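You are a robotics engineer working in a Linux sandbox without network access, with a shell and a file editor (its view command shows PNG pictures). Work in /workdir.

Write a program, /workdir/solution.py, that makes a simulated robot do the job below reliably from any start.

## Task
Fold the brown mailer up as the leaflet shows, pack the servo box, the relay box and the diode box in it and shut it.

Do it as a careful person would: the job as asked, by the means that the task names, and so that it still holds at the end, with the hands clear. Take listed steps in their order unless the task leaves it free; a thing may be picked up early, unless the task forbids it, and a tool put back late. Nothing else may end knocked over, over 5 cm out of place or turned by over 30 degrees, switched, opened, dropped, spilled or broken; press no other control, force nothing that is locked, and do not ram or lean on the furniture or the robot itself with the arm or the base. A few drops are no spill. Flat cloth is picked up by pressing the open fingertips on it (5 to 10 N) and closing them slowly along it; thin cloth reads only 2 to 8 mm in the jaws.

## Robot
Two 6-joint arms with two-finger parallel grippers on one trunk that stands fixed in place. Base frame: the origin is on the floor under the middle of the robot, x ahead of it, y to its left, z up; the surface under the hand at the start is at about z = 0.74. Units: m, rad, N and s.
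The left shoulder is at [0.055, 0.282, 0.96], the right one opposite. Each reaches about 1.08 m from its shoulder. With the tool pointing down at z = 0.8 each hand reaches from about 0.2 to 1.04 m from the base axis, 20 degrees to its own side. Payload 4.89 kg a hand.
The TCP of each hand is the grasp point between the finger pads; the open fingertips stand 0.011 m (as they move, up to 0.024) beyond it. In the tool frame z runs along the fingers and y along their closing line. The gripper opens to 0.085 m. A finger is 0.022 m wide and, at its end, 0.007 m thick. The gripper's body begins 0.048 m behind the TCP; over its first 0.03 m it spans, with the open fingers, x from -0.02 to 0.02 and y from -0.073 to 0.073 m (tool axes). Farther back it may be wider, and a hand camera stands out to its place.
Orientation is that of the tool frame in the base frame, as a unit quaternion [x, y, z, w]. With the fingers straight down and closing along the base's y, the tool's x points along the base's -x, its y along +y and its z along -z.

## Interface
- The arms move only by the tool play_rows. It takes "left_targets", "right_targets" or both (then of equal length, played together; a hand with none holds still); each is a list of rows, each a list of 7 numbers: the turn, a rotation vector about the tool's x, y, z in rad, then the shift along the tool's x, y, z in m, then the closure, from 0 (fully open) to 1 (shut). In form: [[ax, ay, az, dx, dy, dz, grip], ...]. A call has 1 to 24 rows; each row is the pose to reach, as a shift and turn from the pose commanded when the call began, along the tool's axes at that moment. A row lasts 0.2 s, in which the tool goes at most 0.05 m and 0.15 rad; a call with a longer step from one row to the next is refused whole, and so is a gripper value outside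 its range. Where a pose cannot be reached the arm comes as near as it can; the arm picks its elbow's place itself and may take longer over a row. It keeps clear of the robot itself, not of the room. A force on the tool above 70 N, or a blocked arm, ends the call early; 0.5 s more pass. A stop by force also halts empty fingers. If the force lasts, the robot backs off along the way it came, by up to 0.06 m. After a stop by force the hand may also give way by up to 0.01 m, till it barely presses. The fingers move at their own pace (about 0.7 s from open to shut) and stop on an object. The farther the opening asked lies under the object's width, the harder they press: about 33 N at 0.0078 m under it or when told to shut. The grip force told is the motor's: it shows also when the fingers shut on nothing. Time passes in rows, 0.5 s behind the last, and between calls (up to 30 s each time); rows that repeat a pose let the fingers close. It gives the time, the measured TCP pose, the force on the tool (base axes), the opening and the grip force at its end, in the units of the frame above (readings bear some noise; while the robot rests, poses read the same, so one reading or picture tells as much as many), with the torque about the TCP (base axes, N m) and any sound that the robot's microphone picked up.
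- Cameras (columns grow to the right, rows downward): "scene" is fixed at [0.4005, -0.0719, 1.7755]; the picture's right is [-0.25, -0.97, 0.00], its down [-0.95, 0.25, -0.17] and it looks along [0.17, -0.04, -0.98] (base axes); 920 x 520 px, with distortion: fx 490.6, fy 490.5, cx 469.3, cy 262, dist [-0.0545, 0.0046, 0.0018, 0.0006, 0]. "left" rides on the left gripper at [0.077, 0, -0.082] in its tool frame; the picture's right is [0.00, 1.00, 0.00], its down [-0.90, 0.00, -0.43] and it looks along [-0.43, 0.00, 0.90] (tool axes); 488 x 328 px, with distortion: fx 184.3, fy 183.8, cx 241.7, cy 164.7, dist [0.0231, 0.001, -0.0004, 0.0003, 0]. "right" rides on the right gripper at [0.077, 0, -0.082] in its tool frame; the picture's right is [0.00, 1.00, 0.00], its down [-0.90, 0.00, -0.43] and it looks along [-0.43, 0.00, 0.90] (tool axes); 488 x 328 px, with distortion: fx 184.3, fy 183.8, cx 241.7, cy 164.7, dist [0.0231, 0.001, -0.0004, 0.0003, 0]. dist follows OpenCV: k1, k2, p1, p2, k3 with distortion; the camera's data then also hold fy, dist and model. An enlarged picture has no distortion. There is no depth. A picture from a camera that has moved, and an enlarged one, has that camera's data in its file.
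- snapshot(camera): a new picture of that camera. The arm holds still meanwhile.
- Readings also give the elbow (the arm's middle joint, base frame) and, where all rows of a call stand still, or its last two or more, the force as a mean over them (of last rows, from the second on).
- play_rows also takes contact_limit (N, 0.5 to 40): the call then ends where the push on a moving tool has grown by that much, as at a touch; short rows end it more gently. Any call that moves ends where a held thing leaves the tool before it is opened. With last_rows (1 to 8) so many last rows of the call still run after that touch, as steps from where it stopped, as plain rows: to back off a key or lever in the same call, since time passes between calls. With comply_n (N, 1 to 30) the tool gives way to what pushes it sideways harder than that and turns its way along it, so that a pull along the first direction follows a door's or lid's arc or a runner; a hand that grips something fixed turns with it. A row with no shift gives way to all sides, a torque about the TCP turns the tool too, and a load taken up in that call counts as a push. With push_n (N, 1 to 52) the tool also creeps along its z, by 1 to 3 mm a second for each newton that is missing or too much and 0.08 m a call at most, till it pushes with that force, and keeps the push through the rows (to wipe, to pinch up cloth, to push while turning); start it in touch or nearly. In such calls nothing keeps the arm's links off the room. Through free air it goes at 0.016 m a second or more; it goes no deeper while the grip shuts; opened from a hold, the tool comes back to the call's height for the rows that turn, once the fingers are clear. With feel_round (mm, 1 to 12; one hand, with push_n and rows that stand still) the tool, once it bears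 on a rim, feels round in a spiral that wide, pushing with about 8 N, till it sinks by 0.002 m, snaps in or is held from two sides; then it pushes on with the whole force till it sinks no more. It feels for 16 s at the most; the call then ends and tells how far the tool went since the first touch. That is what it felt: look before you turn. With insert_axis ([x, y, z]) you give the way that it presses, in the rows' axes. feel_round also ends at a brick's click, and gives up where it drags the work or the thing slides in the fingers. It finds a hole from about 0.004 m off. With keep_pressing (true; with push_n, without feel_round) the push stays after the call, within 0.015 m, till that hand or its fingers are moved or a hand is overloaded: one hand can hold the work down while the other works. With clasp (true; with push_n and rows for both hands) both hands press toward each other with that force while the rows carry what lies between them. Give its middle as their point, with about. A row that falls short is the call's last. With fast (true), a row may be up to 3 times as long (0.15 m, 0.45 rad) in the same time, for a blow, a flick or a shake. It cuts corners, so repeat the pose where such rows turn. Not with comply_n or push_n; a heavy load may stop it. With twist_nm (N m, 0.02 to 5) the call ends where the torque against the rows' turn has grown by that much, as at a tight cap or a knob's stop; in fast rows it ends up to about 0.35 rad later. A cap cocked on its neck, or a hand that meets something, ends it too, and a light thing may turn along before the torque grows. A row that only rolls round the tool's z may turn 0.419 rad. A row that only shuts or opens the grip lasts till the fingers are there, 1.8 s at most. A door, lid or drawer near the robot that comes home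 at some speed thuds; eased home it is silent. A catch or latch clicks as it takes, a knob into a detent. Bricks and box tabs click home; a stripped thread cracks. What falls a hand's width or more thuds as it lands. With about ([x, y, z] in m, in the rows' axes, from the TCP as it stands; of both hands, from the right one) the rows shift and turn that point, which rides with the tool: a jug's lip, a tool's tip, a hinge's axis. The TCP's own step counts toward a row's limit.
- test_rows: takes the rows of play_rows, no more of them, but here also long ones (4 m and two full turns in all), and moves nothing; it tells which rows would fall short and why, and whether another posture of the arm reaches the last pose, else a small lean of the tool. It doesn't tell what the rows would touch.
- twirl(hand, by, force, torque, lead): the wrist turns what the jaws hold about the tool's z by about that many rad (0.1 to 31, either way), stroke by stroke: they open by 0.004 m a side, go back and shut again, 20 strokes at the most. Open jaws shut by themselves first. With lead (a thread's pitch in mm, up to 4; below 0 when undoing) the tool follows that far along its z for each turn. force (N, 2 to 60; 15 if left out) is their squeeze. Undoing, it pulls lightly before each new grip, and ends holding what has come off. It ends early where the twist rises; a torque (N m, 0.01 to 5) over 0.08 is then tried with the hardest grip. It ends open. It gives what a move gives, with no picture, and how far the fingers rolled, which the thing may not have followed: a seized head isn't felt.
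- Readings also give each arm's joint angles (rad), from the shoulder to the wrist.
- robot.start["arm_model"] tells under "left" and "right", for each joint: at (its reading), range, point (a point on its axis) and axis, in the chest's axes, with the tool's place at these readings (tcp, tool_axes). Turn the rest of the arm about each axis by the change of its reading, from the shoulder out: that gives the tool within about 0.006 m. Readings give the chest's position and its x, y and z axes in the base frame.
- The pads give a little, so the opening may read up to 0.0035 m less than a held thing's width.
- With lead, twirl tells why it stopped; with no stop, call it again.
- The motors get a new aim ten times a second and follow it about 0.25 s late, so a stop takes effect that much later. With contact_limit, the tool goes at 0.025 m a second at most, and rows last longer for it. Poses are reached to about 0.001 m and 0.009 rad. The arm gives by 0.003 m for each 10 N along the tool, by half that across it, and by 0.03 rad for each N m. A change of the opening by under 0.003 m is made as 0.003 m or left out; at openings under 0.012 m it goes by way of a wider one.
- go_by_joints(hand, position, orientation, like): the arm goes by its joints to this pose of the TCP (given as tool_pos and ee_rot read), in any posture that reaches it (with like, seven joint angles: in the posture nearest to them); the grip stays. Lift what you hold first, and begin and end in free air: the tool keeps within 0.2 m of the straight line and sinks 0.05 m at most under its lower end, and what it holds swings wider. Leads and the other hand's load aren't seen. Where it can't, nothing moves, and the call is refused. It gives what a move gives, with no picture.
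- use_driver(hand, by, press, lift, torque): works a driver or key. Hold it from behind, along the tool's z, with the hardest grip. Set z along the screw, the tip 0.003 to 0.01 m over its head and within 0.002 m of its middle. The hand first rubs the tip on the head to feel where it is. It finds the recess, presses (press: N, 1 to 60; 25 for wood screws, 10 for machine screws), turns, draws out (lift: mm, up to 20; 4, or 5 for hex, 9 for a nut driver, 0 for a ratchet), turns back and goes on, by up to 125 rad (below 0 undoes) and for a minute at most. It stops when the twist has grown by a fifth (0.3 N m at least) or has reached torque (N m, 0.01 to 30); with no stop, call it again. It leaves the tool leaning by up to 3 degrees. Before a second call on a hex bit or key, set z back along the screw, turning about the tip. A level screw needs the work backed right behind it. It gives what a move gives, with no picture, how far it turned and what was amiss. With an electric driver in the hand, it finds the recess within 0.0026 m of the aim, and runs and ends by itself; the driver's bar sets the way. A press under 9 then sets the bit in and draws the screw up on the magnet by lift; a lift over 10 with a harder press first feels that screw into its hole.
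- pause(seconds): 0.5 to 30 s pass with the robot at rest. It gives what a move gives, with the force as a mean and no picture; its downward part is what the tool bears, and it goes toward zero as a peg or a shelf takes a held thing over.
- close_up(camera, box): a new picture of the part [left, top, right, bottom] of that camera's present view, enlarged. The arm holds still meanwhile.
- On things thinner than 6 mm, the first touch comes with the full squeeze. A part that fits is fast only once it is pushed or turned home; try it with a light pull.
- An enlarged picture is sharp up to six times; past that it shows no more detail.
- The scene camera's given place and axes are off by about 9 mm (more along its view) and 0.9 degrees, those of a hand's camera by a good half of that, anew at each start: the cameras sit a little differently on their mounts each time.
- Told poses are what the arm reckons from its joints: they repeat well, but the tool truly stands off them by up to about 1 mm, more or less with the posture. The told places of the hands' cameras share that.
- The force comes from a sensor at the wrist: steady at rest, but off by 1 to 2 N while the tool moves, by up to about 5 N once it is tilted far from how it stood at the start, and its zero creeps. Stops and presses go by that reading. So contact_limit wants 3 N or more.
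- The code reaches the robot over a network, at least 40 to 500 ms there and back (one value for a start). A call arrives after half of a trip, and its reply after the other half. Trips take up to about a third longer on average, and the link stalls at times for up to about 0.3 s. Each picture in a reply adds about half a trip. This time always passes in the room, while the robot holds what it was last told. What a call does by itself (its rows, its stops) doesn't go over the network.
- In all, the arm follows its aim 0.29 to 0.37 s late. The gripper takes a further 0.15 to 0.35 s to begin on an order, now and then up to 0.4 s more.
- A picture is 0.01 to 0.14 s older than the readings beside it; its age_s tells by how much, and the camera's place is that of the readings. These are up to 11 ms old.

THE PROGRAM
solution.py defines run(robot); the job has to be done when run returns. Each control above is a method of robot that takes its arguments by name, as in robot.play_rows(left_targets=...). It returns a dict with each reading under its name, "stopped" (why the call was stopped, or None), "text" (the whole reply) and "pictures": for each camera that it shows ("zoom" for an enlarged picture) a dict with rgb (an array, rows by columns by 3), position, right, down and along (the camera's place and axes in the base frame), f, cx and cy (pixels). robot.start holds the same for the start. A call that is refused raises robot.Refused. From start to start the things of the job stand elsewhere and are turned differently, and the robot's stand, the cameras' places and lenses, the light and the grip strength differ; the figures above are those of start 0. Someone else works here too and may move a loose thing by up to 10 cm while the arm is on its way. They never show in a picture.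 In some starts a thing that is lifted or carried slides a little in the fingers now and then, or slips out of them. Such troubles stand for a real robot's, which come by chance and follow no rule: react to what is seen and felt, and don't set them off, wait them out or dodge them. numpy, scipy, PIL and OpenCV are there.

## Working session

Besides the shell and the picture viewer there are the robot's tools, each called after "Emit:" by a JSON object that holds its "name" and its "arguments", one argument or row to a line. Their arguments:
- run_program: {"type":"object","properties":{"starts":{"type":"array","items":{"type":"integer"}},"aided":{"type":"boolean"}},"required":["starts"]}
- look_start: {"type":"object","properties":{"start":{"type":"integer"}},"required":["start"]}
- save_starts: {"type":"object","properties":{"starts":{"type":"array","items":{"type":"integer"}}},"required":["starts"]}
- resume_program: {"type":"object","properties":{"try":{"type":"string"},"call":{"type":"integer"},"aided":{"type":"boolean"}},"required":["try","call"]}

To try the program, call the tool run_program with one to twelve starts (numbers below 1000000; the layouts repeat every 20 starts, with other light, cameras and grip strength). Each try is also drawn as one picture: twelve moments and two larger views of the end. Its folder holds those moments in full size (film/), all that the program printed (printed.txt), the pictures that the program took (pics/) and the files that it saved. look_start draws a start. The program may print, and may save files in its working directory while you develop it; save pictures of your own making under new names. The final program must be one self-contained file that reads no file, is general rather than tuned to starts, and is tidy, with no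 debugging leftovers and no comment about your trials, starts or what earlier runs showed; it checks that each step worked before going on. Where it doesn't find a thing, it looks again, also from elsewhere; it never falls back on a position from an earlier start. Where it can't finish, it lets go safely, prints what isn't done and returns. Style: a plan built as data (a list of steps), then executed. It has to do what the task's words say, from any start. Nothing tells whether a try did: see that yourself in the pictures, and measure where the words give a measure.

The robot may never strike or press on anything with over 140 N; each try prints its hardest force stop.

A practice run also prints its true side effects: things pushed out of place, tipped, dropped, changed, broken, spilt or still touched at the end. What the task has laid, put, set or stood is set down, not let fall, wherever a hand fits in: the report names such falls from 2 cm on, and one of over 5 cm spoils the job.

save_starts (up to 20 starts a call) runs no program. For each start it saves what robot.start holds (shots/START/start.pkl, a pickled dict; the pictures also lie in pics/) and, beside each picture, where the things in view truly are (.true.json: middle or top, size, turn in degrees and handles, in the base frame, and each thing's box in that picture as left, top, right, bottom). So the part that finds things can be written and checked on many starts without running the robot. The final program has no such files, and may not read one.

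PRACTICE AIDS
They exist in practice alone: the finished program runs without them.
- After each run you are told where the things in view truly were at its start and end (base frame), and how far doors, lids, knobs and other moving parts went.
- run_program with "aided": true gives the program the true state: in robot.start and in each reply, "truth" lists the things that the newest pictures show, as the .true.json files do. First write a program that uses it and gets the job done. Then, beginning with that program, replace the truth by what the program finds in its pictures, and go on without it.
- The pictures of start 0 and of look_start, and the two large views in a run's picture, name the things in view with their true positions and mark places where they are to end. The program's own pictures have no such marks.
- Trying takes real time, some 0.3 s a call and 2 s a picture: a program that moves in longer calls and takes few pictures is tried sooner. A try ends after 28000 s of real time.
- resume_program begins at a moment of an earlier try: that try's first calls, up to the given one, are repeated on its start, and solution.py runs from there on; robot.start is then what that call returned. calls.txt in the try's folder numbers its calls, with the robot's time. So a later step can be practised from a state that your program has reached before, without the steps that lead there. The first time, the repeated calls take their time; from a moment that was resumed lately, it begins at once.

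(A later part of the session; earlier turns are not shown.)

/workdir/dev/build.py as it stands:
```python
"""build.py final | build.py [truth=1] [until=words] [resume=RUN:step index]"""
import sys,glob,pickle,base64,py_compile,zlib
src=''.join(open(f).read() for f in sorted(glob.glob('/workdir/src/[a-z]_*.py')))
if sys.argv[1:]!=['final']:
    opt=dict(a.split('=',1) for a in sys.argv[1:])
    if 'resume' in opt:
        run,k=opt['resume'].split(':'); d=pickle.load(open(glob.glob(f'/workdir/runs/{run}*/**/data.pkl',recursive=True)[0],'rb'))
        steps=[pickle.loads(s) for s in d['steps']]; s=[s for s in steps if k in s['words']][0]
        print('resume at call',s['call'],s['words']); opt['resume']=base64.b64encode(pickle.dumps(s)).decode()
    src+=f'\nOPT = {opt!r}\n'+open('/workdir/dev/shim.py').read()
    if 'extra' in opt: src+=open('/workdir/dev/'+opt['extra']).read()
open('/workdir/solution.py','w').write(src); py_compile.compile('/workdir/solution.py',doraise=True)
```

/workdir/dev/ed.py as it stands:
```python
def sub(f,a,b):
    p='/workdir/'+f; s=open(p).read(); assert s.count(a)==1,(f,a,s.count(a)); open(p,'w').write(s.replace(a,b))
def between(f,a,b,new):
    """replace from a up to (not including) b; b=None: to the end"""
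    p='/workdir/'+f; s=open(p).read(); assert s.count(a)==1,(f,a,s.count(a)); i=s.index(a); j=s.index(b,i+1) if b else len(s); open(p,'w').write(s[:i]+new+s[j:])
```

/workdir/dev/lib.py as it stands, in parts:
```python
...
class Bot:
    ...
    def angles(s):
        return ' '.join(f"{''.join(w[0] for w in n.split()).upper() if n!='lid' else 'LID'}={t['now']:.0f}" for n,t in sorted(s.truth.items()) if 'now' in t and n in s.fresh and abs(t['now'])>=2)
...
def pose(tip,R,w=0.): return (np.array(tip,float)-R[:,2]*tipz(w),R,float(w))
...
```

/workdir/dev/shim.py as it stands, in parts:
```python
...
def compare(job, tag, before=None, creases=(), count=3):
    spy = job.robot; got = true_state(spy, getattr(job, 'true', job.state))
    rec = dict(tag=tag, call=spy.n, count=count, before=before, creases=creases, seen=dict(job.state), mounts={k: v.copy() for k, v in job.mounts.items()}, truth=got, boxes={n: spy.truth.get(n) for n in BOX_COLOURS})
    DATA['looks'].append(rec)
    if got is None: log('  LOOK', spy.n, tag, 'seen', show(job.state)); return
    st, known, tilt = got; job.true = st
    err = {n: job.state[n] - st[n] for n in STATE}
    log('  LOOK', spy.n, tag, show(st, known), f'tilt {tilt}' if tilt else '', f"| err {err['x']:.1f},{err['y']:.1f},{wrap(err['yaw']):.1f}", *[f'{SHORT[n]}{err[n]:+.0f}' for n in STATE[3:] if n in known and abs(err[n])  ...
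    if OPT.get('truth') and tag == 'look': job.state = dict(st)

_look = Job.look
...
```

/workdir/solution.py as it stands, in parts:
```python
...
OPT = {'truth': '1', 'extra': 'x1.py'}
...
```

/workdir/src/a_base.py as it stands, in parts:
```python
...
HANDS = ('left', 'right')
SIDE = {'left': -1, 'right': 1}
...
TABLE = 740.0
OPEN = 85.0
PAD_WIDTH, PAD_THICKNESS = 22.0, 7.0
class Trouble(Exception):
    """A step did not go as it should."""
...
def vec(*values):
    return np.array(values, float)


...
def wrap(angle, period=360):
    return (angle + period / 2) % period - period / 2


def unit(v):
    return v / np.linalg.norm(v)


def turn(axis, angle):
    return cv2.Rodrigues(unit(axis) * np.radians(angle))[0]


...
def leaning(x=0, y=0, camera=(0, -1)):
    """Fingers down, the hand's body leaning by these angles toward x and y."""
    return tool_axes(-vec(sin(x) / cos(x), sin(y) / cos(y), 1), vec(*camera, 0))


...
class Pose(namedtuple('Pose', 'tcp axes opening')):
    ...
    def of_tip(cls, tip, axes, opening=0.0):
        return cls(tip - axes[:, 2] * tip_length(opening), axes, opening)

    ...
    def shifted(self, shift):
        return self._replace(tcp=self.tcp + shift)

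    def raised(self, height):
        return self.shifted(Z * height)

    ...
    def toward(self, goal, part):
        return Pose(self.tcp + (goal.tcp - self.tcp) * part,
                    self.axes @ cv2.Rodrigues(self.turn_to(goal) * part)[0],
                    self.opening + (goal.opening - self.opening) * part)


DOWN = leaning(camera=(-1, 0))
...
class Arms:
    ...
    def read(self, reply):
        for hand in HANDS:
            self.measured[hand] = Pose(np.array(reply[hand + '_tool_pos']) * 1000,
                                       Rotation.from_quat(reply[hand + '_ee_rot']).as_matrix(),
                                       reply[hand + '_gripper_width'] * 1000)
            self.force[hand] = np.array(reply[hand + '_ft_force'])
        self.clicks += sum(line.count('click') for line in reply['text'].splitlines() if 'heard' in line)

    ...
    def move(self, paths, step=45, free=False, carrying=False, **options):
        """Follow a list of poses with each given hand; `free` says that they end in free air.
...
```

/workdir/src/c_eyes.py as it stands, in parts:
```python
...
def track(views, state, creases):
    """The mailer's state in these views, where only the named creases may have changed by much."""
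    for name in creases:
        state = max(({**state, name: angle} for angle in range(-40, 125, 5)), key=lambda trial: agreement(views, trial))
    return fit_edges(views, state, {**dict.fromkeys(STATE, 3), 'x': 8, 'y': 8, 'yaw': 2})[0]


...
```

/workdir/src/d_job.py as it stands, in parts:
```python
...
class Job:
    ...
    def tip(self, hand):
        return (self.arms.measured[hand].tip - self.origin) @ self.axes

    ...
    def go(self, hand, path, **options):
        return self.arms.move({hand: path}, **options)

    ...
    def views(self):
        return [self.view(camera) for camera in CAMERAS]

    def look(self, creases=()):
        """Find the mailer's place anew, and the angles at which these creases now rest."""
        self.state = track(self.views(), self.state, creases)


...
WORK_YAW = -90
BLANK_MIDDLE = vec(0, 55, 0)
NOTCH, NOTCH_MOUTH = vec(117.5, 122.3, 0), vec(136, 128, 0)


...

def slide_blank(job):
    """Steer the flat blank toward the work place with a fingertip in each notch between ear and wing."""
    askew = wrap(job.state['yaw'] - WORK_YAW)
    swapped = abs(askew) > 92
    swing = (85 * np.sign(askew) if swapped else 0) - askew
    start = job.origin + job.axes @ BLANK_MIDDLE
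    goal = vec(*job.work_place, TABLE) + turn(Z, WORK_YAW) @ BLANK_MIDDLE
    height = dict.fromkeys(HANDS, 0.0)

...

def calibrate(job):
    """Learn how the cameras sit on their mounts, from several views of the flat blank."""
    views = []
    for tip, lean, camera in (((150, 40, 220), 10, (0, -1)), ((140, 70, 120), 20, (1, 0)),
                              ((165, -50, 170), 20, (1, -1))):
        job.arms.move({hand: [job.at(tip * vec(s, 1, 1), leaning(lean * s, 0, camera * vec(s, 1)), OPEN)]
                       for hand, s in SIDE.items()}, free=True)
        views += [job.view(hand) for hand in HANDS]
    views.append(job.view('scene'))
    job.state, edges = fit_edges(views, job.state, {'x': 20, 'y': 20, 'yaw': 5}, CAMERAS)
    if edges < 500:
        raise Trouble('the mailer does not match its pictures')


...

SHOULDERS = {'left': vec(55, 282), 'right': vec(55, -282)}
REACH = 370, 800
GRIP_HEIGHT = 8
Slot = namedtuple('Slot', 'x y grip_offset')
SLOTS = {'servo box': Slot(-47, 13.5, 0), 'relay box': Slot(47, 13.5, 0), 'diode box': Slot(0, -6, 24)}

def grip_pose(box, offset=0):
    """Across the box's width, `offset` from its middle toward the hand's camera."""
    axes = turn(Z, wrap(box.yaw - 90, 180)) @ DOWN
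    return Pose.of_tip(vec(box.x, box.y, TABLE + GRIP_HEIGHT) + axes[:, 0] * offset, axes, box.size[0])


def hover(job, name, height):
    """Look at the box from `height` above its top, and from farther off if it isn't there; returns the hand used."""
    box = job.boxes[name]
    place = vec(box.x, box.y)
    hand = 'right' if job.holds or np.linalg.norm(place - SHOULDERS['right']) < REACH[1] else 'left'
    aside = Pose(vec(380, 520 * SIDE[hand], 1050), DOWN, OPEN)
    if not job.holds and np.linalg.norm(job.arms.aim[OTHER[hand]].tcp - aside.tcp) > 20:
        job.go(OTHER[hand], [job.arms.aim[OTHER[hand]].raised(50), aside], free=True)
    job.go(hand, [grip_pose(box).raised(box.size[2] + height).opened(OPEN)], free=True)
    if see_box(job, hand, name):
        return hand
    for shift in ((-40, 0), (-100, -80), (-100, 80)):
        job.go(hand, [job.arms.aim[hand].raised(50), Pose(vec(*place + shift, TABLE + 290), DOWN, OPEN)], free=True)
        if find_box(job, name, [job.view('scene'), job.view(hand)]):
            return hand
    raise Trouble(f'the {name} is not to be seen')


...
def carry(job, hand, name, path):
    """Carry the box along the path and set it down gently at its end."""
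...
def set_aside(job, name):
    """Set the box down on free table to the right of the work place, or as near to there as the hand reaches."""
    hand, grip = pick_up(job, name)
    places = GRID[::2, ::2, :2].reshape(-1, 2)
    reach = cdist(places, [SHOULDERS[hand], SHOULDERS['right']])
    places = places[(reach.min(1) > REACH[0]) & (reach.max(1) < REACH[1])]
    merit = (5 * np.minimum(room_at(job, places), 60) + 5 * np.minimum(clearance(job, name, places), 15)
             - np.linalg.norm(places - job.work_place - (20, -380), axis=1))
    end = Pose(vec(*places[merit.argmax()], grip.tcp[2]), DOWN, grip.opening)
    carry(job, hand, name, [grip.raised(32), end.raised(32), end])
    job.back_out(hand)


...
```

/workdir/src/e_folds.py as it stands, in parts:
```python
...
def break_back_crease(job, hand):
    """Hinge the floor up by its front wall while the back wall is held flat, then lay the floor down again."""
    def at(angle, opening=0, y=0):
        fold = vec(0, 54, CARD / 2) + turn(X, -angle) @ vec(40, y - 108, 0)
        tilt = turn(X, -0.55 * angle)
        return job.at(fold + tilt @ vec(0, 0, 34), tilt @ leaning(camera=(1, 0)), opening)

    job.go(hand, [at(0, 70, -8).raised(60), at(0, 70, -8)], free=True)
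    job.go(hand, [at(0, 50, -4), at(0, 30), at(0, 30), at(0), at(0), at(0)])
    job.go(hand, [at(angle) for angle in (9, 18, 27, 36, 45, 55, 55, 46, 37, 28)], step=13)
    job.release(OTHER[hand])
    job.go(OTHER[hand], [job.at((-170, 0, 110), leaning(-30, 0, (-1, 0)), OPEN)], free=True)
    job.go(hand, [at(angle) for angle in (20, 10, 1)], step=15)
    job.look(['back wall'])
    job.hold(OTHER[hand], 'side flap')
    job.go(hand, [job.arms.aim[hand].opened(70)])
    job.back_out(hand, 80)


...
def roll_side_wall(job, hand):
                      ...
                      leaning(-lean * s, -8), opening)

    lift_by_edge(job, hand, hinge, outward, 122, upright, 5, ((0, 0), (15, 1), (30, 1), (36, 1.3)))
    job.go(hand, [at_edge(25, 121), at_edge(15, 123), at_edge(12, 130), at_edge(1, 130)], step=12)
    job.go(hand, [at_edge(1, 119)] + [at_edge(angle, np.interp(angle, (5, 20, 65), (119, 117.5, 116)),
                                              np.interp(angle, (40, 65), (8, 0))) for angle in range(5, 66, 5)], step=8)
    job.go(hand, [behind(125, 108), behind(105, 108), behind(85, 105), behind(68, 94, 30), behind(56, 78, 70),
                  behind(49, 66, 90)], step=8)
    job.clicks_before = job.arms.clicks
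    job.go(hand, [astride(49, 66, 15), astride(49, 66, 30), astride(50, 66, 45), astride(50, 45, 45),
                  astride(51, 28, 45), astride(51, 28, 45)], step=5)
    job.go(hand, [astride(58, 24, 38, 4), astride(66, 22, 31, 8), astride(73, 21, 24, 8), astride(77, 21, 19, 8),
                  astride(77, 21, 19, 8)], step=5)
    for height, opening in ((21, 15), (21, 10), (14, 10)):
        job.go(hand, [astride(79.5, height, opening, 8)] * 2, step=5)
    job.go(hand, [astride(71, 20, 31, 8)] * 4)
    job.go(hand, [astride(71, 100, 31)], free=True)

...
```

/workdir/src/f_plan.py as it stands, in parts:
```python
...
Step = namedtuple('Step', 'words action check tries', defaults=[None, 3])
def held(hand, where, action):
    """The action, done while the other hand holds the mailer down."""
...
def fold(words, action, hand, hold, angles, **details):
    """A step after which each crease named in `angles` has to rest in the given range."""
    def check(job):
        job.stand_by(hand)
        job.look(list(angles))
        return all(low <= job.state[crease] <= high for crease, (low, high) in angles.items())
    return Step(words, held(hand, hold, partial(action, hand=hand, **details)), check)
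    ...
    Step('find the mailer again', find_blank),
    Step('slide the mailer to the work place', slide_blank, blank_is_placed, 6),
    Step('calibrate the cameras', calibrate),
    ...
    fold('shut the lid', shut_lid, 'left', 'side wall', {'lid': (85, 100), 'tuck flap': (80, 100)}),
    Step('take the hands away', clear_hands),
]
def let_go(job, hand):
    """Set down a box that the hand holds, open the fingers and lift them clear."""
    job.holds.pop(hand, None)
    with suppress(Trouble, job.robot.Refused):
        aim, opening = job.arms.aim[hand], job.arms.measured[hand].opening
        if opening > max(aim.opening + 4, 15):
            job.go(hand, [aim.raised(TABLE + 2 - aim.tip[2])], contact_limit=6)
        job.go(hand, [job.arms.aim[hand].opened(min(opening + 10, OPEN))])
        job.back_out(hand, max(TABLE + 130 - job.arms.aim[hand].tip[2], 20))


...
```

```bash
cd /workdir && python3 - <<'E'
exec(open('dev/ed.py').read())
f='src/d_job.py'
sub(f,"NOTCH, NOTCH_MOUTH = vec(117.5, 122.3, 0), vec(136, 128, 0)\n","EAR_EDGE = vec(134.5, 78, 0)\n")
between(f,"def slide_blank(job):","def calibrate(job):",'''def move_blank(job):
    """Clasp the flat blank by its back ears and carry it toward the work place, just clear of the table."""
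    askew = wrap(job.state['yaw'] - WORK_YAW)
    facing = 1 if abs(askew) < 88 else -1
    swing = (0 if facing > 0 else 80 * np.sign(askew)) - askew
    start = job.origin + job.axes @ BLANK_MIDDLE
    goal = vec(*job.work_place, TABLE) + turn(Z, WORK_YAW) @ BLANK_MIDDLE

    def steer(stations, **options):
        """Each station gives the fingers' gap to the ears, their height, the blank's middle and its swing."""
        paths = {hand: [] for hand in HANDS}
        for hand, (gap, height, middle, angle) in product(HANDS, stations):
            axes = turn(Z, job.state['yaw'] + angle)
            arm = (EAR_EDGE + (PAD_THICKNESS + gap, 0, height)) * (facing * SIDE[hand], 1, 1) - BLANK_MIDDLE
            paths[hand].append(Pose.of_tip(middle + axes @ arm, axes @ leaning(camera=(0, -facing))))
        job.arms.move(paths, **options)

    steer([(10, 120, start, 0), (10, 8, start, 0)], free=True)
    steer([(10, -1.3, start, 0)], step=4)
    if max(job.tip(hand)[2] for hand in HANDS) > 1.7:
        raise Trouble('a finger came down on the card')
    steer([(-3.5, -1, start, 0), (-3.5, 5, start, 0)], step=5)
    steer([(-3.5, 5, goal, 0)] + [(-3.5, 5, goal, angle) for angle in np.linspace(0, swing, 2 + int(abs(swing) / 8))],
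          step=18)
    steer([(-3.5, 1, goal, swing), (8, 3, goal, swing)], step=5)
    steer([(8, 80, goal, swing)], free=True)


''')
sub(f,"""SHOULDERS = {'left': vec(55, 282), 'right': vec(55, -282)}
REACH = 370, 800
""","""ARM_BASES = {'left': vec(60, 420), 'right': vec(60, -420)}
REACH = 340, 885
""")
sub(f,"""    hand = 'right' if job.holds or np.linalg.norm(place - SHOULDERS['right']) < REACH[1] else 'left'
""","""    distance = {hand: np.linalg.norm(place - ARM_BASES[hand]) for hand in HANDS}
    hand = 'right' if job.holds or distance['right'] < max(REACH[1], distance['left']) else 'left'
""")
sub(f,"""def grip_pose(box, offset=0):""","""def within_reach(hand, pose):
    \"\"\"The pose, drawn in or pushed out to where the arm gets to.\"\"\"
    out = vec(*pose.tcp[:2] - ARM_BASES[hand], 0)
    return pose.shifted(unit(out) * np.clip(np.linalg.norm(out), REACH[0] - 30, REACH[1] + 20) - out)


def grip_pose(box, offset=0):""")
sub(f,"""        job.go(hand, [job.arms.aim[hand].raised(50), Pose(vec(*place + shift, TABLE + 290), DOWN, OPEN)], free=True)
""","""        lookout = within_reach(hand, Pose(vec(*place + shift, TABLE + 270), DOWN, OPEN))
        job.go(hand, [job.arms.aim[hand].raised(50), lookout], free=True)
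""")
sub(f,"cdist(places, [SHOULDERS[hand], SHOULDERS['right']])","cdist(places, [ARM_BASES[hand], ARM_BASES['right']])")
sub(f,"""    carry(job, hand, name, [grip.raised(32), end.raised(32), end])
""","""    way = [within_reach(hand, grip.toward(end, part).raised(32)) for part in np.linspace(0, 1, 5)]
    carry(job, hand, name, [*way, end])
""")
sub(f,"""    def look(self, creases=()):
        \"\"\"Find the mailer's place anew, and the angles at which these creases now rest.\"\"\"
        self.state = track(self.views(), self.state, creases)""","""    def look(self, expected=()):
        \"\"\"Find the mailer's state anew; `expected` gives the angles that some creases should now have.\"\"\"
        self.state = track(self.views(), self.state, dict(expected))""")
f='src/e_folds.py'
sub(f,"job.look(['back wall'])","job.look({'back wall': 18, 'front wall': 90})")
sub(f,"    job.clicks_before = job.arms.clicks\n","")
f='src/f_plan.py'
sub(f,"""    \"\"\"A step after which each crease named in `angles` has to rest in the given range.\"\"\"""","""    \"\"\"A step after which each crease named in `angles` has to rest between its least and most angle.\"\"\"""")
sub(f,"""        job.look(list(angles))
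        return all(low <= job.state[crease] <= high for crease, (low, high) in angles.items())""","""        job.look({crease: usual for crease, (_, usual, _) in angles.items()})
        return all(least <= job.state[crease] <= most for crease, (least, _, most) in angles.items())""")
between(f,"    Step('slide the mailer","    Step('take the hands away'","""    Step('move the mailer to the work place', move_blank, blank_is_placed, 6),
    Step('calibrate the cameras', calibrate),
    fold('raise the front wall', raise_front_wall, 'right', 'floor', {'front wall': (45, 60, 100)}),
    fold('break the back crease', break_back_crease, 'right', 'back wall',
         {'back wall': (8, 18, 100), 'front wall': (45, 60, 100)}),
    fold('raise the back wall', swing_back_wall, 'right', 'side flap', {'back wall': (50, 63, 100)}),
    fold('set the back wall upright', overfold_back_wall, 'right', 'side flap', {'back wall': (80, 88, 105)}),
    fold('set the front wall upright', overfold_front_wall, 'right', 'side flap', {'front wall': (80, 90, 105)}),
    *(fold(f'fold the {hand} {wall} ear in', fold_ear, hand, 'side flap', {f'{hand} {wall} ear': (65, 82, 120)},
           wall=wall) for hand in ('right', 'left') for wall in ('back', 'front')),
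    fold('square the front and back walls', square_walls, 'left', 'side flap',
         {'front wall': (82, 88, 100), 'back wall': (82, 88, 100)}),
    *(fold(f'roll the {hand} side wall in', roll_side_wall, hand, hold,
           {f'{hand} outer wall': (80, 90, 100), f'{hand} wall top': (60, 80, 120),
            f'{hand} inner wall': (60, 99, 120)})
      for hand, hold in (('left', 'side flap'), ('right', 'side wall'))),
    fold('crease the tuck flap', break_tuck_flap, 'right', 'side wall',
         {'lid': (-40, -23, -10), 'tuck flap': (35, 52, 90)}),
    *(Step(f'pack the {name}', held('right', 'side wall', partial(pack, name=name)), partial(is_packed, name=name), 5)
      for name in SLOTS),
    *(fold(f'fold the {hand} wing in', fold_wing, hand, 'side wall', {f'{hand} wing': (85, 93, 120)})
      for hand in ('right', 'left')),
    fold('shut the lid', shut_lid, 'left', 'side wall', {'lid': (85, 90, 100), 'tuck flap': (80, 89, 100)}),
""")
sub(f,"job.go(hand, [aim.raised(TABLE + 2 - aim.tip[2])], contact_limit=6)","job.go(hand, [within_reach(hand, aim).raised(TABLE + 2 - aim.tip[2])], contact_limit=6)")
f='dev/shim.py'
sub(f,"    if OPT.get('truth') and tag == 'look': job.state = dict(st)","""    if OPT.get('truth') and tag == 'look':
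        st.update({n: v for n, v in dict(creases).items() if n not in known and n.endswith((' ear', 'wing', 'top', 'inner wall', 'flap'))}); job.state = dict(st)""")
E
python3 dev/build.py truth=1 && sed -i 's/SHOULDERS/ARM_BASES/g' dev/fake.py && python3 dev/fake.py | tail -32
```

```text
[410. -60.]
   15 set the relay box aside
   13 set the diode box aside
   19 set the servo box aside
   13 move the mailer to the work place
   25 raise the front wall
   28 break the back crease
   17 raise the back wall
   16 set the back wall upright
   14 set the front wall upright
   15 fold the right back ear in
   13 fold the right front ear in
   22 fold the left back ear in
   13 fold the left front ear in
   18 square the front and back walls
   42 roll the left side wall in
   49 roll the right side wall in
   14 crease the tuck flap
   22 pack the servo box
   22 pack the relay box
   18 pack the diode box
   31 fold the right wing in
   38 fold the left wing in
   21 shut the lid
    4 take the hands away
505.2
```

Emit:
{"name": "run_program", "arguments": {
  "starts": [0,12,16],
  "aided": true
}}

```text
start 0: the program ran to its end; ended at 539 s after 305 calls; force stops 0; side effects: none; picture: runs/040_start0/film.png
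truly, at the start (base frame, m): brown mailer middle [0.5, 0.003, 0.741], turned 60.0 degrees; servo box middle [0.686, 0.195, 0.75], turned -132.0 degrees; brown mailer inside top [0.496, 0.005, 0.743], turned 60.0 degrees; relay box middle [0.629, -0.172, 0.75], turned -85.0 degrees; diode box middle [0.833, -0.203, 0.75], turned -136.0 degrees; brown mailer right inner wall middle [0.592, 0.16, 0.741], turned to 0.0 degrees (shut 90.0, open 0.0); brown mailer right wall top middle [0.576, 0.132, 0.741], turned to 0.0 degrees (shut 90.0, open 0.0); brown mailer right outer wall middle [0.559, 0.104, 0.741], turned to -0.0 degrees (shut 90.0, open 0.0); brown mailer right back ear middle [0.484, 0.138, 0.741], turned to 0.0 degrees (shut 90.0, open 0.0); brown mailer right lid wing middle [0.407, 0.171, 0.741], turned to 0.0 degrees (shut 90.0, open 0.0); brown mailer right front ear middle [0.625, 0.055, 0.741], turned to -0.0 degrees (shut 90.0, open 0.0); brown mailer back wall middle [0.428, 0.045, 0.741], turned to -0.0 degrees (shut 90.0, open 0.0); mailer leaflet middle [0.902, 0.082, 0.873], turned -80.0 degrees; brown mailer lid middle [0.358, 0.086, 0.741], turned to -0.0 degrees (shut 90.0, open 0.0); brown mailer front wall middle [0.571, -0.039, 0.741], turned to 0.0 degrees (shut 90.0, open 0.0); brown mailer left front ear middle [0.515, -0.132, 0.741], turned to -0.0 degrees (shut 90.0, open 0.0)
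truly, at the end (base frame, m): brown mailer middle [0.462, -0.004, 0.741], turned -90.0 degrees; servo box middle [0.379, -0.568, 0.75], turned -90.0 degrees; brown mailer inside top [0.466, -0.004, 0.743], turned -90.0 degrees; relay box middle [0.46, -0.367, 0.75], turned -91.0 degrees; diode box middle [0.452, -0.479, 0.75], turned -90.0 degrees; brown mailer left wall top middle [0.462, 0.081, 0.8], turned to 80.9 degrees (shut 90.0, open 0.0); brown mailer left lid wing middle [0.516, 0.094, 0.853], turned to 0.5 degrees (shut 90.0, open 0.0); brown mailer left outer wall middle [0.462, 0.084, 0.771], turned to 89.6 degrees (shut 90.0, open 0.0); brown mailer left inner wall middle [0.462, 0.077, 0.772], turned to 98.3 degrees (shut 90.0, open 0.0); brown mailer lid middle [0.516, -0.004, 0.852], turned to 0.8 degrees (shut 90.0, open 0.0); brown mailer tuck flap middle [0.515, -0.004, 0.93], turned to 1.2 degrees (shut 90.0, open 0.0); brown mailer right lid wing middle [0.516, -0.103, 0.853], turned to 0.1 degrees (shut 90.0, open 0.0); brown mailer front wall middle [0.408, -0.005, 0.77], turned to 90.3 degrees (shut 90.0, open 0.0); brown mailer back wall middle [0.516, -0.004, 0.771], turned to 89.5 degrees (shut 90.0, open 0.0); brown mailer right wall top middle [0.462, -0.09, 0.8], turned to 81.5 degrees (shut 90.0, open 0.0); brown mailer right front ear middle [0.432, -0.09, 0.769], turned to 89.5 degrees (shut 90.0, open 0.0)
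truly, parts that move: brown mailer right inner wall turns from 90 (shut) to 0 (open) degrees: 0 at the start, 0 to 103.3 on the way, 97.8 at the end; brown mailer right wall top turns from 90 (shut) to 0 (open) degrees: 0 at the start, -1.1 to 98.3 on the way, 81.5 at the end; brown mailer right outer wall turns from 90 (shut) to 0 (open) degrees: -0 at the start, -0.2 to 90.4 on the way, 89.6 at the end; brown mailer right back ear turns from 90 (shut) to 0 (open) degrees: 0 at the start, -58.7 to 164.6 on the way, 89.5 at the end; brown mailer right lid wing turns from 90 (shut) to 0 (open) degrees: 0 at the start, 0 to 0.2 on the way, 0.1 at the end; brown mailer right front ear turns from 90 (shut) to 0 (open) degrees: -0 at the start, -75.4 to 164.5 on the way, 89.5 at the end; brown mailer back wall turns from 90 (shut) to 0 (open) degrees: -0 at the start, -0 to 158.3 on the way, 89.5 at the end; brown mailer lid turns from 90 (shut) to 0 (open) degrees: -0 at the start, -0.2 to 12.9 on the way, 0.8 at the end
FAILED 18 roll the right side wall in call 301
move the mailer to the work place x2; raise the front wall x2; roll the right side wall in x3 t 539
(461.1,-0.5,-89.7) FW=90 BW=90 LFE=90 LBE=82 LOW=90 LWT=81 LIW=98 RFE=90 RBE=88 RWT=82 RIW=99

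start 12: the program ran to its end; ended at 195 s after 119 calls; force stops 0; side effects: none; picture: runs/040_start12/film.png
truly, at the start (base frame, m): brown mailer middle [0.661, -0.079, 0.741], turned 45.0 degrees; servo box middle [0.858, 0.205, 0.75], turned -126.0 degrees; brown mailer inside top [0.658, -0.076, 0.743], turned 45.0 degrees; relay box middle [0.579, -0.308, 0.75], turned -28.0 degrees; diode box middle [0.87, -0.124, 0.75], turned -80.0 degrees; brown mailer left inner wall middle [0.532, -0.207, 0.741], turned to 0.0 degrees (shut 90.0, open 0.0); brown mailer left front ear middle [0.641, -0.214, 0.741], turned to -0.0 degrees (shut 90.0, open 0.0); brown mailer left wall top middle [0.554, -0.184, 0.741], turned to 0.0 degrees (shut 90.0, open 0.0); brown mailer left outer wall middle [0.577, -0.162, 0.741], turned to -0.0 degrees (shut 90.0, open 0.0); brown mailer tuck flap middle [0.491, 0.093, 0.741], turned to -0.0 degrees (shut 90.0, open 0.0); brown mailer right lid wing middle [0.616, 0.107, 0.741], turned to 0.0 degrees (shut 90.0, open 0.0); brown mailer lid middle [0.546, 0.038, 0.741], turned to -0.0 degrees (shut 90.0, open 0.0); brown mailer right back ear middle [0.681, 0.055, 0.741], turned to 0.0 degrees (shut 90.0, open 0.0); brown mailer back wall middle [0.603, -0.02, 0.741], turned to -0.0 degrees (shut 90.0, open 0.0); brown mailer left lid wing middle [0.475, -0.03, 0.741], turned to 0.0 degrees (shut 90.0, open 0.0); brown mailer left back ear middle [0.527, -0.097, 0.741], turned to 0.0 degrees (shut 90.0, open 0.0)
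truly, at the end (base frame, m): brown mailer middle [0.545, -0.053, 0.742], turned -9.0 degrees; servo box middle [0.463, -0.327, 0.75], turned -90.0 degrees; brown mailer inside top [0.546, -0.049, 0.743], turned -9.0 degrees; relay box middle [0.523, -0.384, 0.75], turned -90.0 degrees; diode box middle [0.411, -0.384, 0.75], turned -90.0 degrees; brown mailer left front ear middle [0.425, -0.116, 0.742], turned to 0.0 degrees (shut 90.0, open 0.0); brown mailer left lid wing middle [0.475, 0.126, 0.742], turned to 0.1 degrees (shut 90.0, open 0.0); brown mailer front wall middle [0.532, -0.134, 0.742], turned to 0.0 degrees (shut 90.0, open 0.0); brown mailer tuck flap middle [0.584, 0.186, 0.742], turned to -0.0 degrees (shut 90.0, open 0.0); brown mailer lid middle [0.572, 0.11, 0.742], turned to 0.1 degrees (shut 90.0, open 0.0); brown mailer left back ear middle [0.451, 0.045, 0.742], turned to 1.3 degrees (shut 90.0, open 0.0); brown mailer left outer wall middle [0.429, -0.034, 0.742], turned to 0.0 degrees (shut 90.0, open 0.0); brown mailer left wall top middle [0.397, -0.029, 0.742], turned to 0.0 degrees (shut 90.0, open 0.0); brown mailer left inner wall middle [0.366, -0.024, 0.742], turned to 0.0 degrees (shut 90.0, open 0.0); brown mailer right front ear middle [0.64, -0.151, 0.742], turned to 0.0 degrees (shut 90.0, open 0.0)
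truly, parts that move: brown mailer left inner wall turns from 90 (shut) to 0 (open) degrees: 0 at the start, 0 to 0 on the way, 0 at the end; brown mailer left front ear turns from 90 (shut) to 0 (open) degrees: -0 at the start, -0 to -0 on the way, 0 at the end; brown mailer left wall top turns from 90 (shut) to 0 (open) degrees: 0 at the start, 0 to 0 on the way, 0 at the end; brown mailer left outer wall turns from 90 (shut) to 0 (open) degrees: -0 at the start, -0 to -0 on the way, 0 at the end; brown mailer tuck flap turns from 90 (shut) to 0 (open) degrees: -0 at the start, -0 to -0 on the way, -0 at the end; brown mailer right lid wing turns from 90 (shut) to 0 (open) degrees: 0 at the start, 0 to 0 on the way, 0 at the end; brown mailer lid turns from 90 (shut) to 0 (open) degrees: -0 at the start, -0 to 0.1 on the way, 0.1 at the end; brown mailer right back ear turns from 90 (shut) to 0 (open) degrees: 0 at the start, -0.1 to 6.5 on the way, 1.3 at the end
Trouble in "move the mailer to the work place": a finger came down on the card
Trouble in "move the mailer to the work place": a finger came down on the card
Trouble in "move the mailer to the work place": a finger came down on the card
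FAILED 5 move the mailer to the work place call 115
move the mailer to the work place x6 t 195
(545.3,-52.7,-9.2)

start 16: the program ran to its end; ended at 712 s after 441 calls; force stops 1, the hardest at 70 N; side effects: none; picture: runs/040_start16/film.png
truly, at the start (base frame, m): brown mailer middle [0.403, -0.027, 0.741], turned -130.0 degrees; servo box middle [0.584, 0.199, 0.75], turned -93.0 degrees; brown mailer inside top [0.406, -0.029, 0.743], turned -130.0 degrees; relay box middle [0.402, -0.273, 0.75], turned 152.0 degrees; diode box middle [0.574, -0.308, 0.75], turned 114.0 degrees; brown mailer left inner wall middle [0.519, 0.114, 0.741], turned to 0.0 degrees (shut 90.0, open 0.0); brown mailer left wall top middle [0.498, 0.089, 0.741], turned to 0.0 degrees (shut 90.0, open 0.0); brown mailer left outer wall middle [0.478, 0.064, 0.741], turned to -0.0 degrees (shut 90.0, open 0.0); brown mailer left back ear middle [0.535, 0.005, 0.741], turned to 0.0 degrees (shut 90.0, open 0.0); brown mailer left front ear middle [0.409, 0.109, 0.741], turned to -0.0 degrees (shut 90.0, open 0.0); brown mailer right lid wing middle [0.468, -0.207, 0.741], turned to 0.0 degrees (shut 90.0, open 0.0); brown mailer left lid wing middle [0.593, -0.056, 0.741], turned to 0.0 degrees (shut 90.0, open 0.0); brown mailer tuck flap middle [0.59, -0.181, 0.741], turned to -0.0 degrees (shut 90.0, open 0.0); brown mailer back wall middle [0.467, -0.079, 0.741], turned to -0.0 degrees (shut 90.0, open 0.0); brown mailer lid middle [0.53, -0.131, 0.741], turned to -0.0 degrees (shut 90.0, open 0.0); mailer leaflet middle [0.839, -0.036, 0.873], turned -69.0 degrees
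truly, at the end (base frame, m): brown mailer left wall top middle [0.446, 0.009, 0.8], turned to 80.1 degrees (shut 90.0, open 0.0); brown mailer right wall top middle [0.46, -0.161, 0.8], turned to 80.0 degrees (shut 90.0, open 0.0); brown mailer left outer wall middle [0.446, 0.012, 0.771], turned to 89.6 degrees (shut 90.0, open 0.0); brown mailer right outer wall middle [0.46, -0.164, 0.771], turned to 89.6 degrees (shut 90.0, open 0.0); brown mailer left lid wing middle [0.447, -0.001, 0.778], turned to 93.5 degrees (shut 90.0, open 0.0); brown mailer right lid wing middle [0.46, -0.151, 0.778], turned to 93.9 degrees (shut 90.0, open 0.0); brown mailer left inner wall middle [0.447, 0.005, 0.772], turned to 99.1 degrees (shut 90.0, open 0.0); brown mailer right inner wall middle [0.46, -0.157, 0.772], turned to 99.2 degrees (shut 90.0, open 0.0); brown mailer lid middle [0.454, -0.076, 0.799], turned to 89.8 degrees (shut 90.0, open 0.0); brown mailer tuck flap middle [0.402, -0.08, 0.773], turned to 89.7 degrees (shut 90.0, open 0.0); brown mailer front wall middle [0.399, -0.08, 0.77], turned to 89.5 degrees (shut 90.0, open 0.0); brown mailer back wall middle [0.507, -0.072, 0.771], turned to 90.8 degrees (shut 90.0, open 0.0)
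truly, parts that move: brown mailer left inner wall turns from 90 (shut) to 0 (open) degrees: 0 at the start, -0.9 to 109.1 on the way, 99.1 at the end; brown mailer left wall top turns from 90 (shut) to 0 (open) degrees: 0 at the start, -1.2 to 97.9 on the way, 80.1 at the end; brown mailer left outer wall turns from 90 (shut) to 0 (open) degrees: -0 at the start, -1.2 to 90.4 on the way, 89.6 at the end; brown mailer left back ear turns from 90 (shut) to 0 (open) degrees: 0 at the start, -55.6 to 160.7 on the way, 90 at the end; brown mailer left front ear turns from 90 (shut) to 0 (open) degrees: -0 at the start, -68.9 to 165.4 on the way, 89.5 at the end; brown mailer right lid wing turns from 90 (shut) to 0 (open) degrees: 0 at the start, -0.3 to 172 on the way, 93.9 at the end; brown mailer left lid wing turns from 90 (shut) to 0 (open) degrees: 0 at the start, 0 to 172 on the way, 93.5 at the end; brown mailer tuck flap turns from 90 (shut) to 0 (open) degrees: -0 at the start, -0 to 122.2 on the way, 89.7 at the end
Trouble in "move the mailer to the work place": stopped in row 3 (right hand): the force on the tool passed its limit at 70 N (the readings are from after the stop); the commanded pose is now the measured one
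Trouble in "fold the right wing in": the left hand did not find the side wall
ALL DONE
move the mailer to the work place x2; roll the left side wall in x2; roll the right side wall in x2; crease the tuck flap x2; fold the right wing in x2 t 712
(453.6,-77.2,-85.1) FW=90 BW=91 LID=90 TF=90 LFE=90 LBE=90 LOW=90 LWT=80 LIW=99 LLW=94 RFE=90 RBE=86 ROW=90 RWT=80 RIW=99 RLW=94
```

View /workdir/runs/040_start16/film.png

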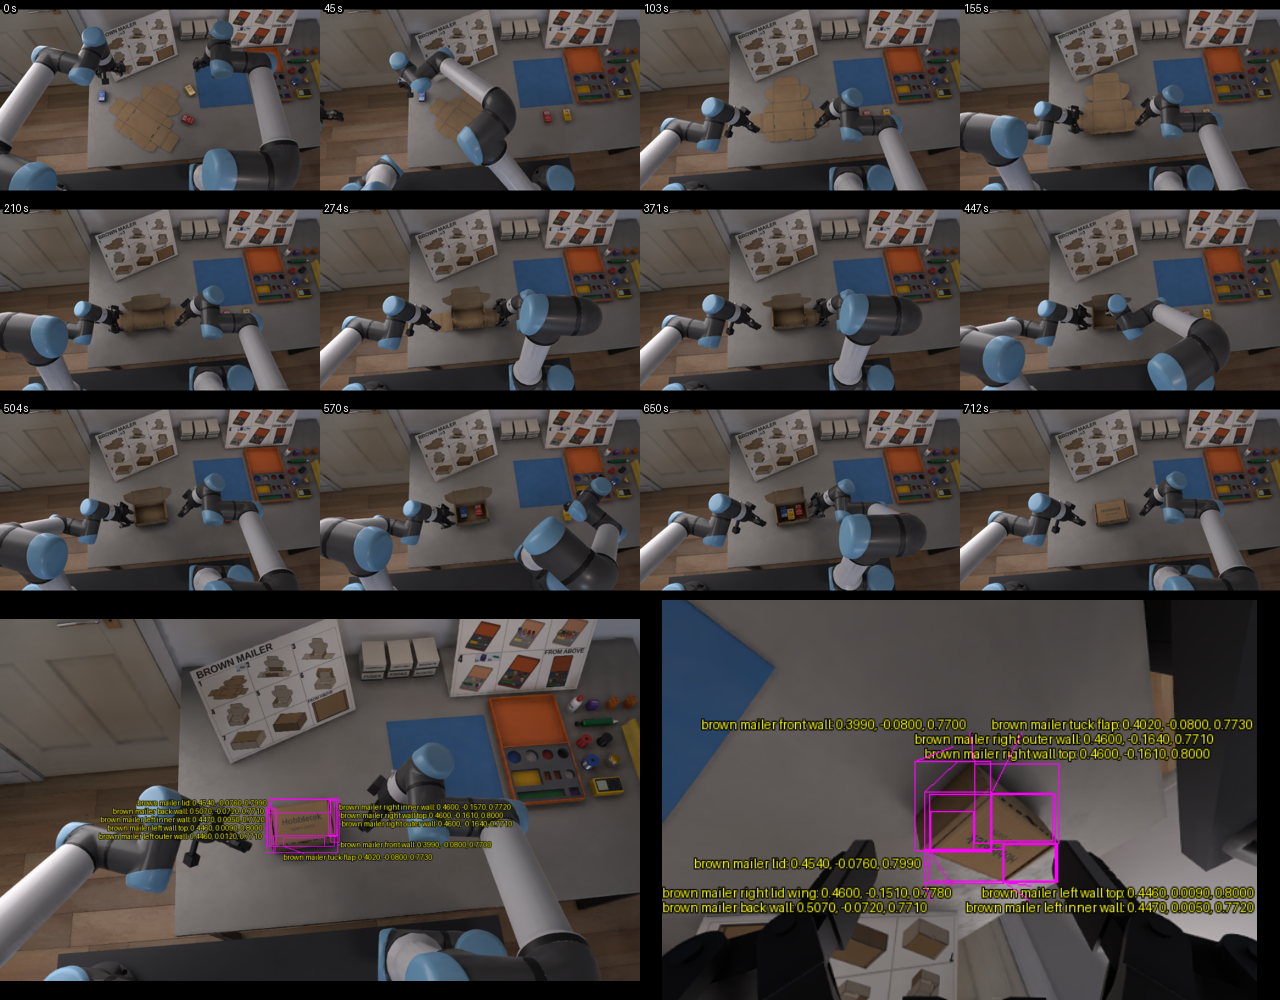

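```bash
cd /workdir && sed -n '/STEP 5/,$p' runs/040_start12/log.txt | cut -c1-140 | head -50; sed -n '/STEP 5/,/STEP 6/p' runs/040_start16/log.txt | cut -c1-140 | head -8
```

```text
STEP 5 call 55 t 84 move the mailer to the work place
 TRY 1
     56 89 l* [151.7  76.7   8.9] w0.0 F[ 0.1 -0.2 -0.1] r* [-153.2   77.2    7. ] w0.0 F[ 0.6 -0.3  0.4] 
     57 90 l* [151.1  78.1   1. ] w0.0 F[-1.1  1.   6. ] r* [-150.8   78.1   -0.2] w0.0 F[ 0.4 -0.1  3.8] 
     58 92 l* [137.2  78.9   4.5] w0.0 F[ 0.2 -0.2 -0.1] r* [-137.3   77.6    4.7] w0.0 F[ 0.1 -0.5 -0.3] 
     59 97 l* [89.9 35.6  4.8] w0.0 F[-0.4  0.1 -0.1] r* [-70.9 259.7   4.4] w0.0 F[-0.1 -0.1  0. ] 
     60 98 l* [97.2 26.6  2.7] w0.0 F[-0.4  0.2 -0.2] r* [-77.3 268.5   2.1] w0.0 F[ 0.3 -1.  -0.3] 
     61 100 l* [97.1 26.7 79.5] w0.0 F[-0.3 -0.4 -0.7] r* [-77.3 268.7  79.4] w0.0 F[ 0.8  0.2 -0.2] 
     62 104 l* [ 88.6 456.8 297.7] w85.2 F[ 0.1 -0.4 -0.5] r* [-330.3   27.7  297.2] w84.8 F[ 0.8 -0.1 -0.2] 
  LOOK 65 blank (656.2,-85.3,44.3)   | err -6.8,-10.5,-0.4
 TRY 2
     66 108 l* [153.3  77.8   9.1] w0.0 F[-0.3 -0.1 -0.2] r* [-151.4   76.3    8. ] w0.0 F[ 0.7 -0.4  0.3] 
     67 110 l* [151.2  77.5   0.5] w0.0 F[0.1 1.1 3.7] r* [-151.5   78.2   -0.2] w0.0 F[-0.3 -0.1  2. ] 
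     68 111 l* [137.9  78.4   5.3] w0.0 F[-0.1 -0.1 -0.2] r* [-137.7   78.4    4.7] w0.0 F[ 0.  -0.4  0.2] 
     69 116 l* [98.  36.9  5. ] w0.0 F[-0.3 -0.4 -0.1] r* [-64.4 260.5   4.6] w0.0 F[-0.6 -0.4 -0.5] 
     70 118 l* [104.9  27.4   3.3] w0.0 F[-0.7 -0.2  0.2] r* [-71.2 270.2   2.6] w0.0 F[ 1.  -0.8 -0.1] 
     71 119 l* [105.1  27.5  80.4] w0.0 F[ 0.1  0.2 -0.5] r* [-71.8 270.2  79.5] w0.0 F[-0.3 -0.  -0.4] 
     72 123 l* [ 98.4 458.  298.5] w84.8 F[ 0.1 -0.6 -0.1] r* [-320.8   26.8  300. ] w84.8 F[ 0.6  0.  -0.2] 
  LOOK 75 blank (646.8,-90.9,44.8)   | err -6.1,-10.3,-0.3
 TRY 3
     76 128 l* [151.8  78.1   8.6] w0.0 F[-0.2 -0.1  0.3] r* [-150.4   78.1    8.9] w0.0 F[-0.2 -0.5  0.4] 
     77 129 l* [151.9  77.5  -0.4] w0.0 F[0.1 1.6 3.4] r* [-152.4   77.7   -0.3] w0.0 F[-1.1  0.9  5.5] 
     78 131 l* [138.8  77.9   4. ] w0.0 F[ 6.2 -0.5 -0.2] r* [-140.7   78.1    3. ] w0.0 F[-6.  -0.3 -0.5] 
     79 136 l* [109.5  31.4   5.2] w0.0 F[ 3.7 -5.6  0.9] r* [-53.2 259.4   2.8] w0.0 F[-4.2  5.   0.3] 
     80 138 l* [115.2  23.7   2.6] w0.0 F[ 0.   0.  -0.2] r* [-58.9 266.2   1.5] w0.0 F[ 0.1  0.2 -0.5] 
     81 139 l* [115.4  23.9  79.5] w0.0 F[ 0.1 -0.6  0.1] r* [-58.1 267.3  78.3] w0.0 F[-0.2  0.1 -0.5] 
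     82 143 l* [109.5 455.6 296.8] w85.2 F[-0.1 -0.5  0. ] r* [-310.1   25.5  298.7] w85.2 F[ 0.6 -0.1 -0.6] 
  LOOK 85 blank (547.4,-52.7,-9.0)   | err -4.6,-10.2,-0.4
 TRY 4
     86 148 l* [-152.2   77.4    9.3] w0.0 F[ 0.5 -0.2 -0.2] r* [151.2  77.4   6.1] w0.0 F[ 0.4 -0.2  0.4] 
     87 149 l* [-151.9   78.2   -0.6] w0.0 F[-0.7  0.4  4.4] r* [151.   77.1   2. ] w0.0 F[-2.  -1.1  6.7] 
     88 151 l* [-152.2   78.1   -0.5] w10.0 F[-0.1  0.3  0.9] r [151.   77.1   2. ] w0.0 F[-1.6 -0.8  6.7] 
     89 152 l* [-151.6   77.8  129.9] w10.0 F[ 0.4  0.2 -0.1] r [151.   77.2   2. ] w0.0 F[-1.2 -0.9  6.7] 
     90 154 r* [151.2  77.1   2.6] w10.0 F[ 0.4 -0.1  0.9] l [-151.4   77.8  129.6] w10.0 F[ 0.3  0.1 -0.1] 
     91 156 r* [150.5  77.7 129.8] w10.0 F[ 0.6  0.8 -0.4] l [-151.4   77.8  129.6] w10.0 F[ 0.4 -0.  -0.3] 
     92 159 l* [-199.1  334.7  298.6] w85.2 F[ 0.4 -0.5  0. ] r* [-102.6 -256.6  299.5] w85.2 F[ 0.1  0.3 -0.4] 
  LOOK 95 blank (546.3,-52.5,-9.1)   | err -4.7,-10.2,-0.3
 TRY 5
     96 164 l* [-151.5   80.1    6.8] w0.0 F[ 0.1  0.  -0.1] r* [151.4  79.    8.2] w0.0 F[ 0.8 -0.7 -0.1] 
     97 165 l* [-152.    77.5   -0.3] w0.0 F[-0.3  0.1  1.6] r* [152.5  77.9   1.9] w0.0 F[-2.  -0.5  6.2] 
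     98 166 l* [-151.5   77.4   -0.3] w9.5 F[ 1.4 -0.5  3. ] r [152.5  77.9   1.8] w0.0 F[-1.8 -0.9  6.4] 
     99 168 l* [-152.2   78.2  129.3] w10.0 F[ 0.1 -0.1 -0.3] r [152.   77.4  -0.2] w0.0 F[ 1.6 -0.6  3.3] 
     100 170 r* [152.4  77.3  -0.1] w10.0 F[ 1.1 -0.6  3.7] l [-152.2   78.1  129.6] w10.0 F[ 0.2 -0.1 -0.2] 
     101 171 r* [150.7  77.1 129.6] w10.0 F[ 0.3 -0.2  0.3] l [-152.2   78.1  129.6] w10.0 F[ 0.2  0.  -0.1] 
     102 174 l* [-198.4  334.1  299.3] w85.2 F[ 0.4 -0.1 -0.1] r* [ -99.7 -256.6  299.6] w84.8 F[-0.1  0.5 -0.4] 
  LOOK 105 blank (545.8,-53.3,-9.5)   | err -5.3,-10.2,-0.4
 TRY 6
     106 179 l* [-152.2   80.7    6.2] w0.0 F[ 0.3  0.2 -0.1] r* [152.2  75.1   5.5] w0.0 F[ 0.7 -0.5  0.4] 
     107 180 l* [-150.9   78.2   -0.4] w0.0 F[-0.2  0.8  2.6] r* [152.2  77.    1.8] w0.0 F[ 0.2 -2.5  6.2] 
     108 181 l* [-150.1   77.8   -0.5] w9.5 F[ 1.7 -0.3  3.1] r [152.2  77.    1.8] w0.0 F[ 0.1 -2.   6. ] 
STEP 5 call 52 t 67 move the mailer to the work place
 TRY 1
     53 71 l* [-150.3   78.6    8.4] w0.0 F[-0.5  0.1  0. ] r* [150.3  78.1   9.3] w0.0 F[-0.4  0.7  0.3] 
     54 72 l* [-151.6   77.5    0.2] w0.0 F[0.4 0.6 0.8] r* [151.6  77.3  -0.1] w0.4 F[-0.3 -0.6  7. ] 
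   STOP 54 stopped in row 3 (right hand): the force on the tool passed its limit at 70 N (the reading
     55 74 l* [-152.2   78.2    2. ] w9.6 F[-1.7  0.4  3.3] r [151.8  77.4  -0.1] w0.0 F[-0.   0.6  0.4] 
     56 75 l* [-151.5   78.1  130.3] w10.0 F[ 0.2 -0.2  0.1] r [151.8  77.4  -0.1] w0.0 F[0.4 0.7 0.7] 
     57 76 r* [151.8  78.3   0. ] w10.0 F[-0.4  0.7  1.2] l [-151.6   78.1  130.4] w10.0 F[-0.  -0.1 -0.2] 
```

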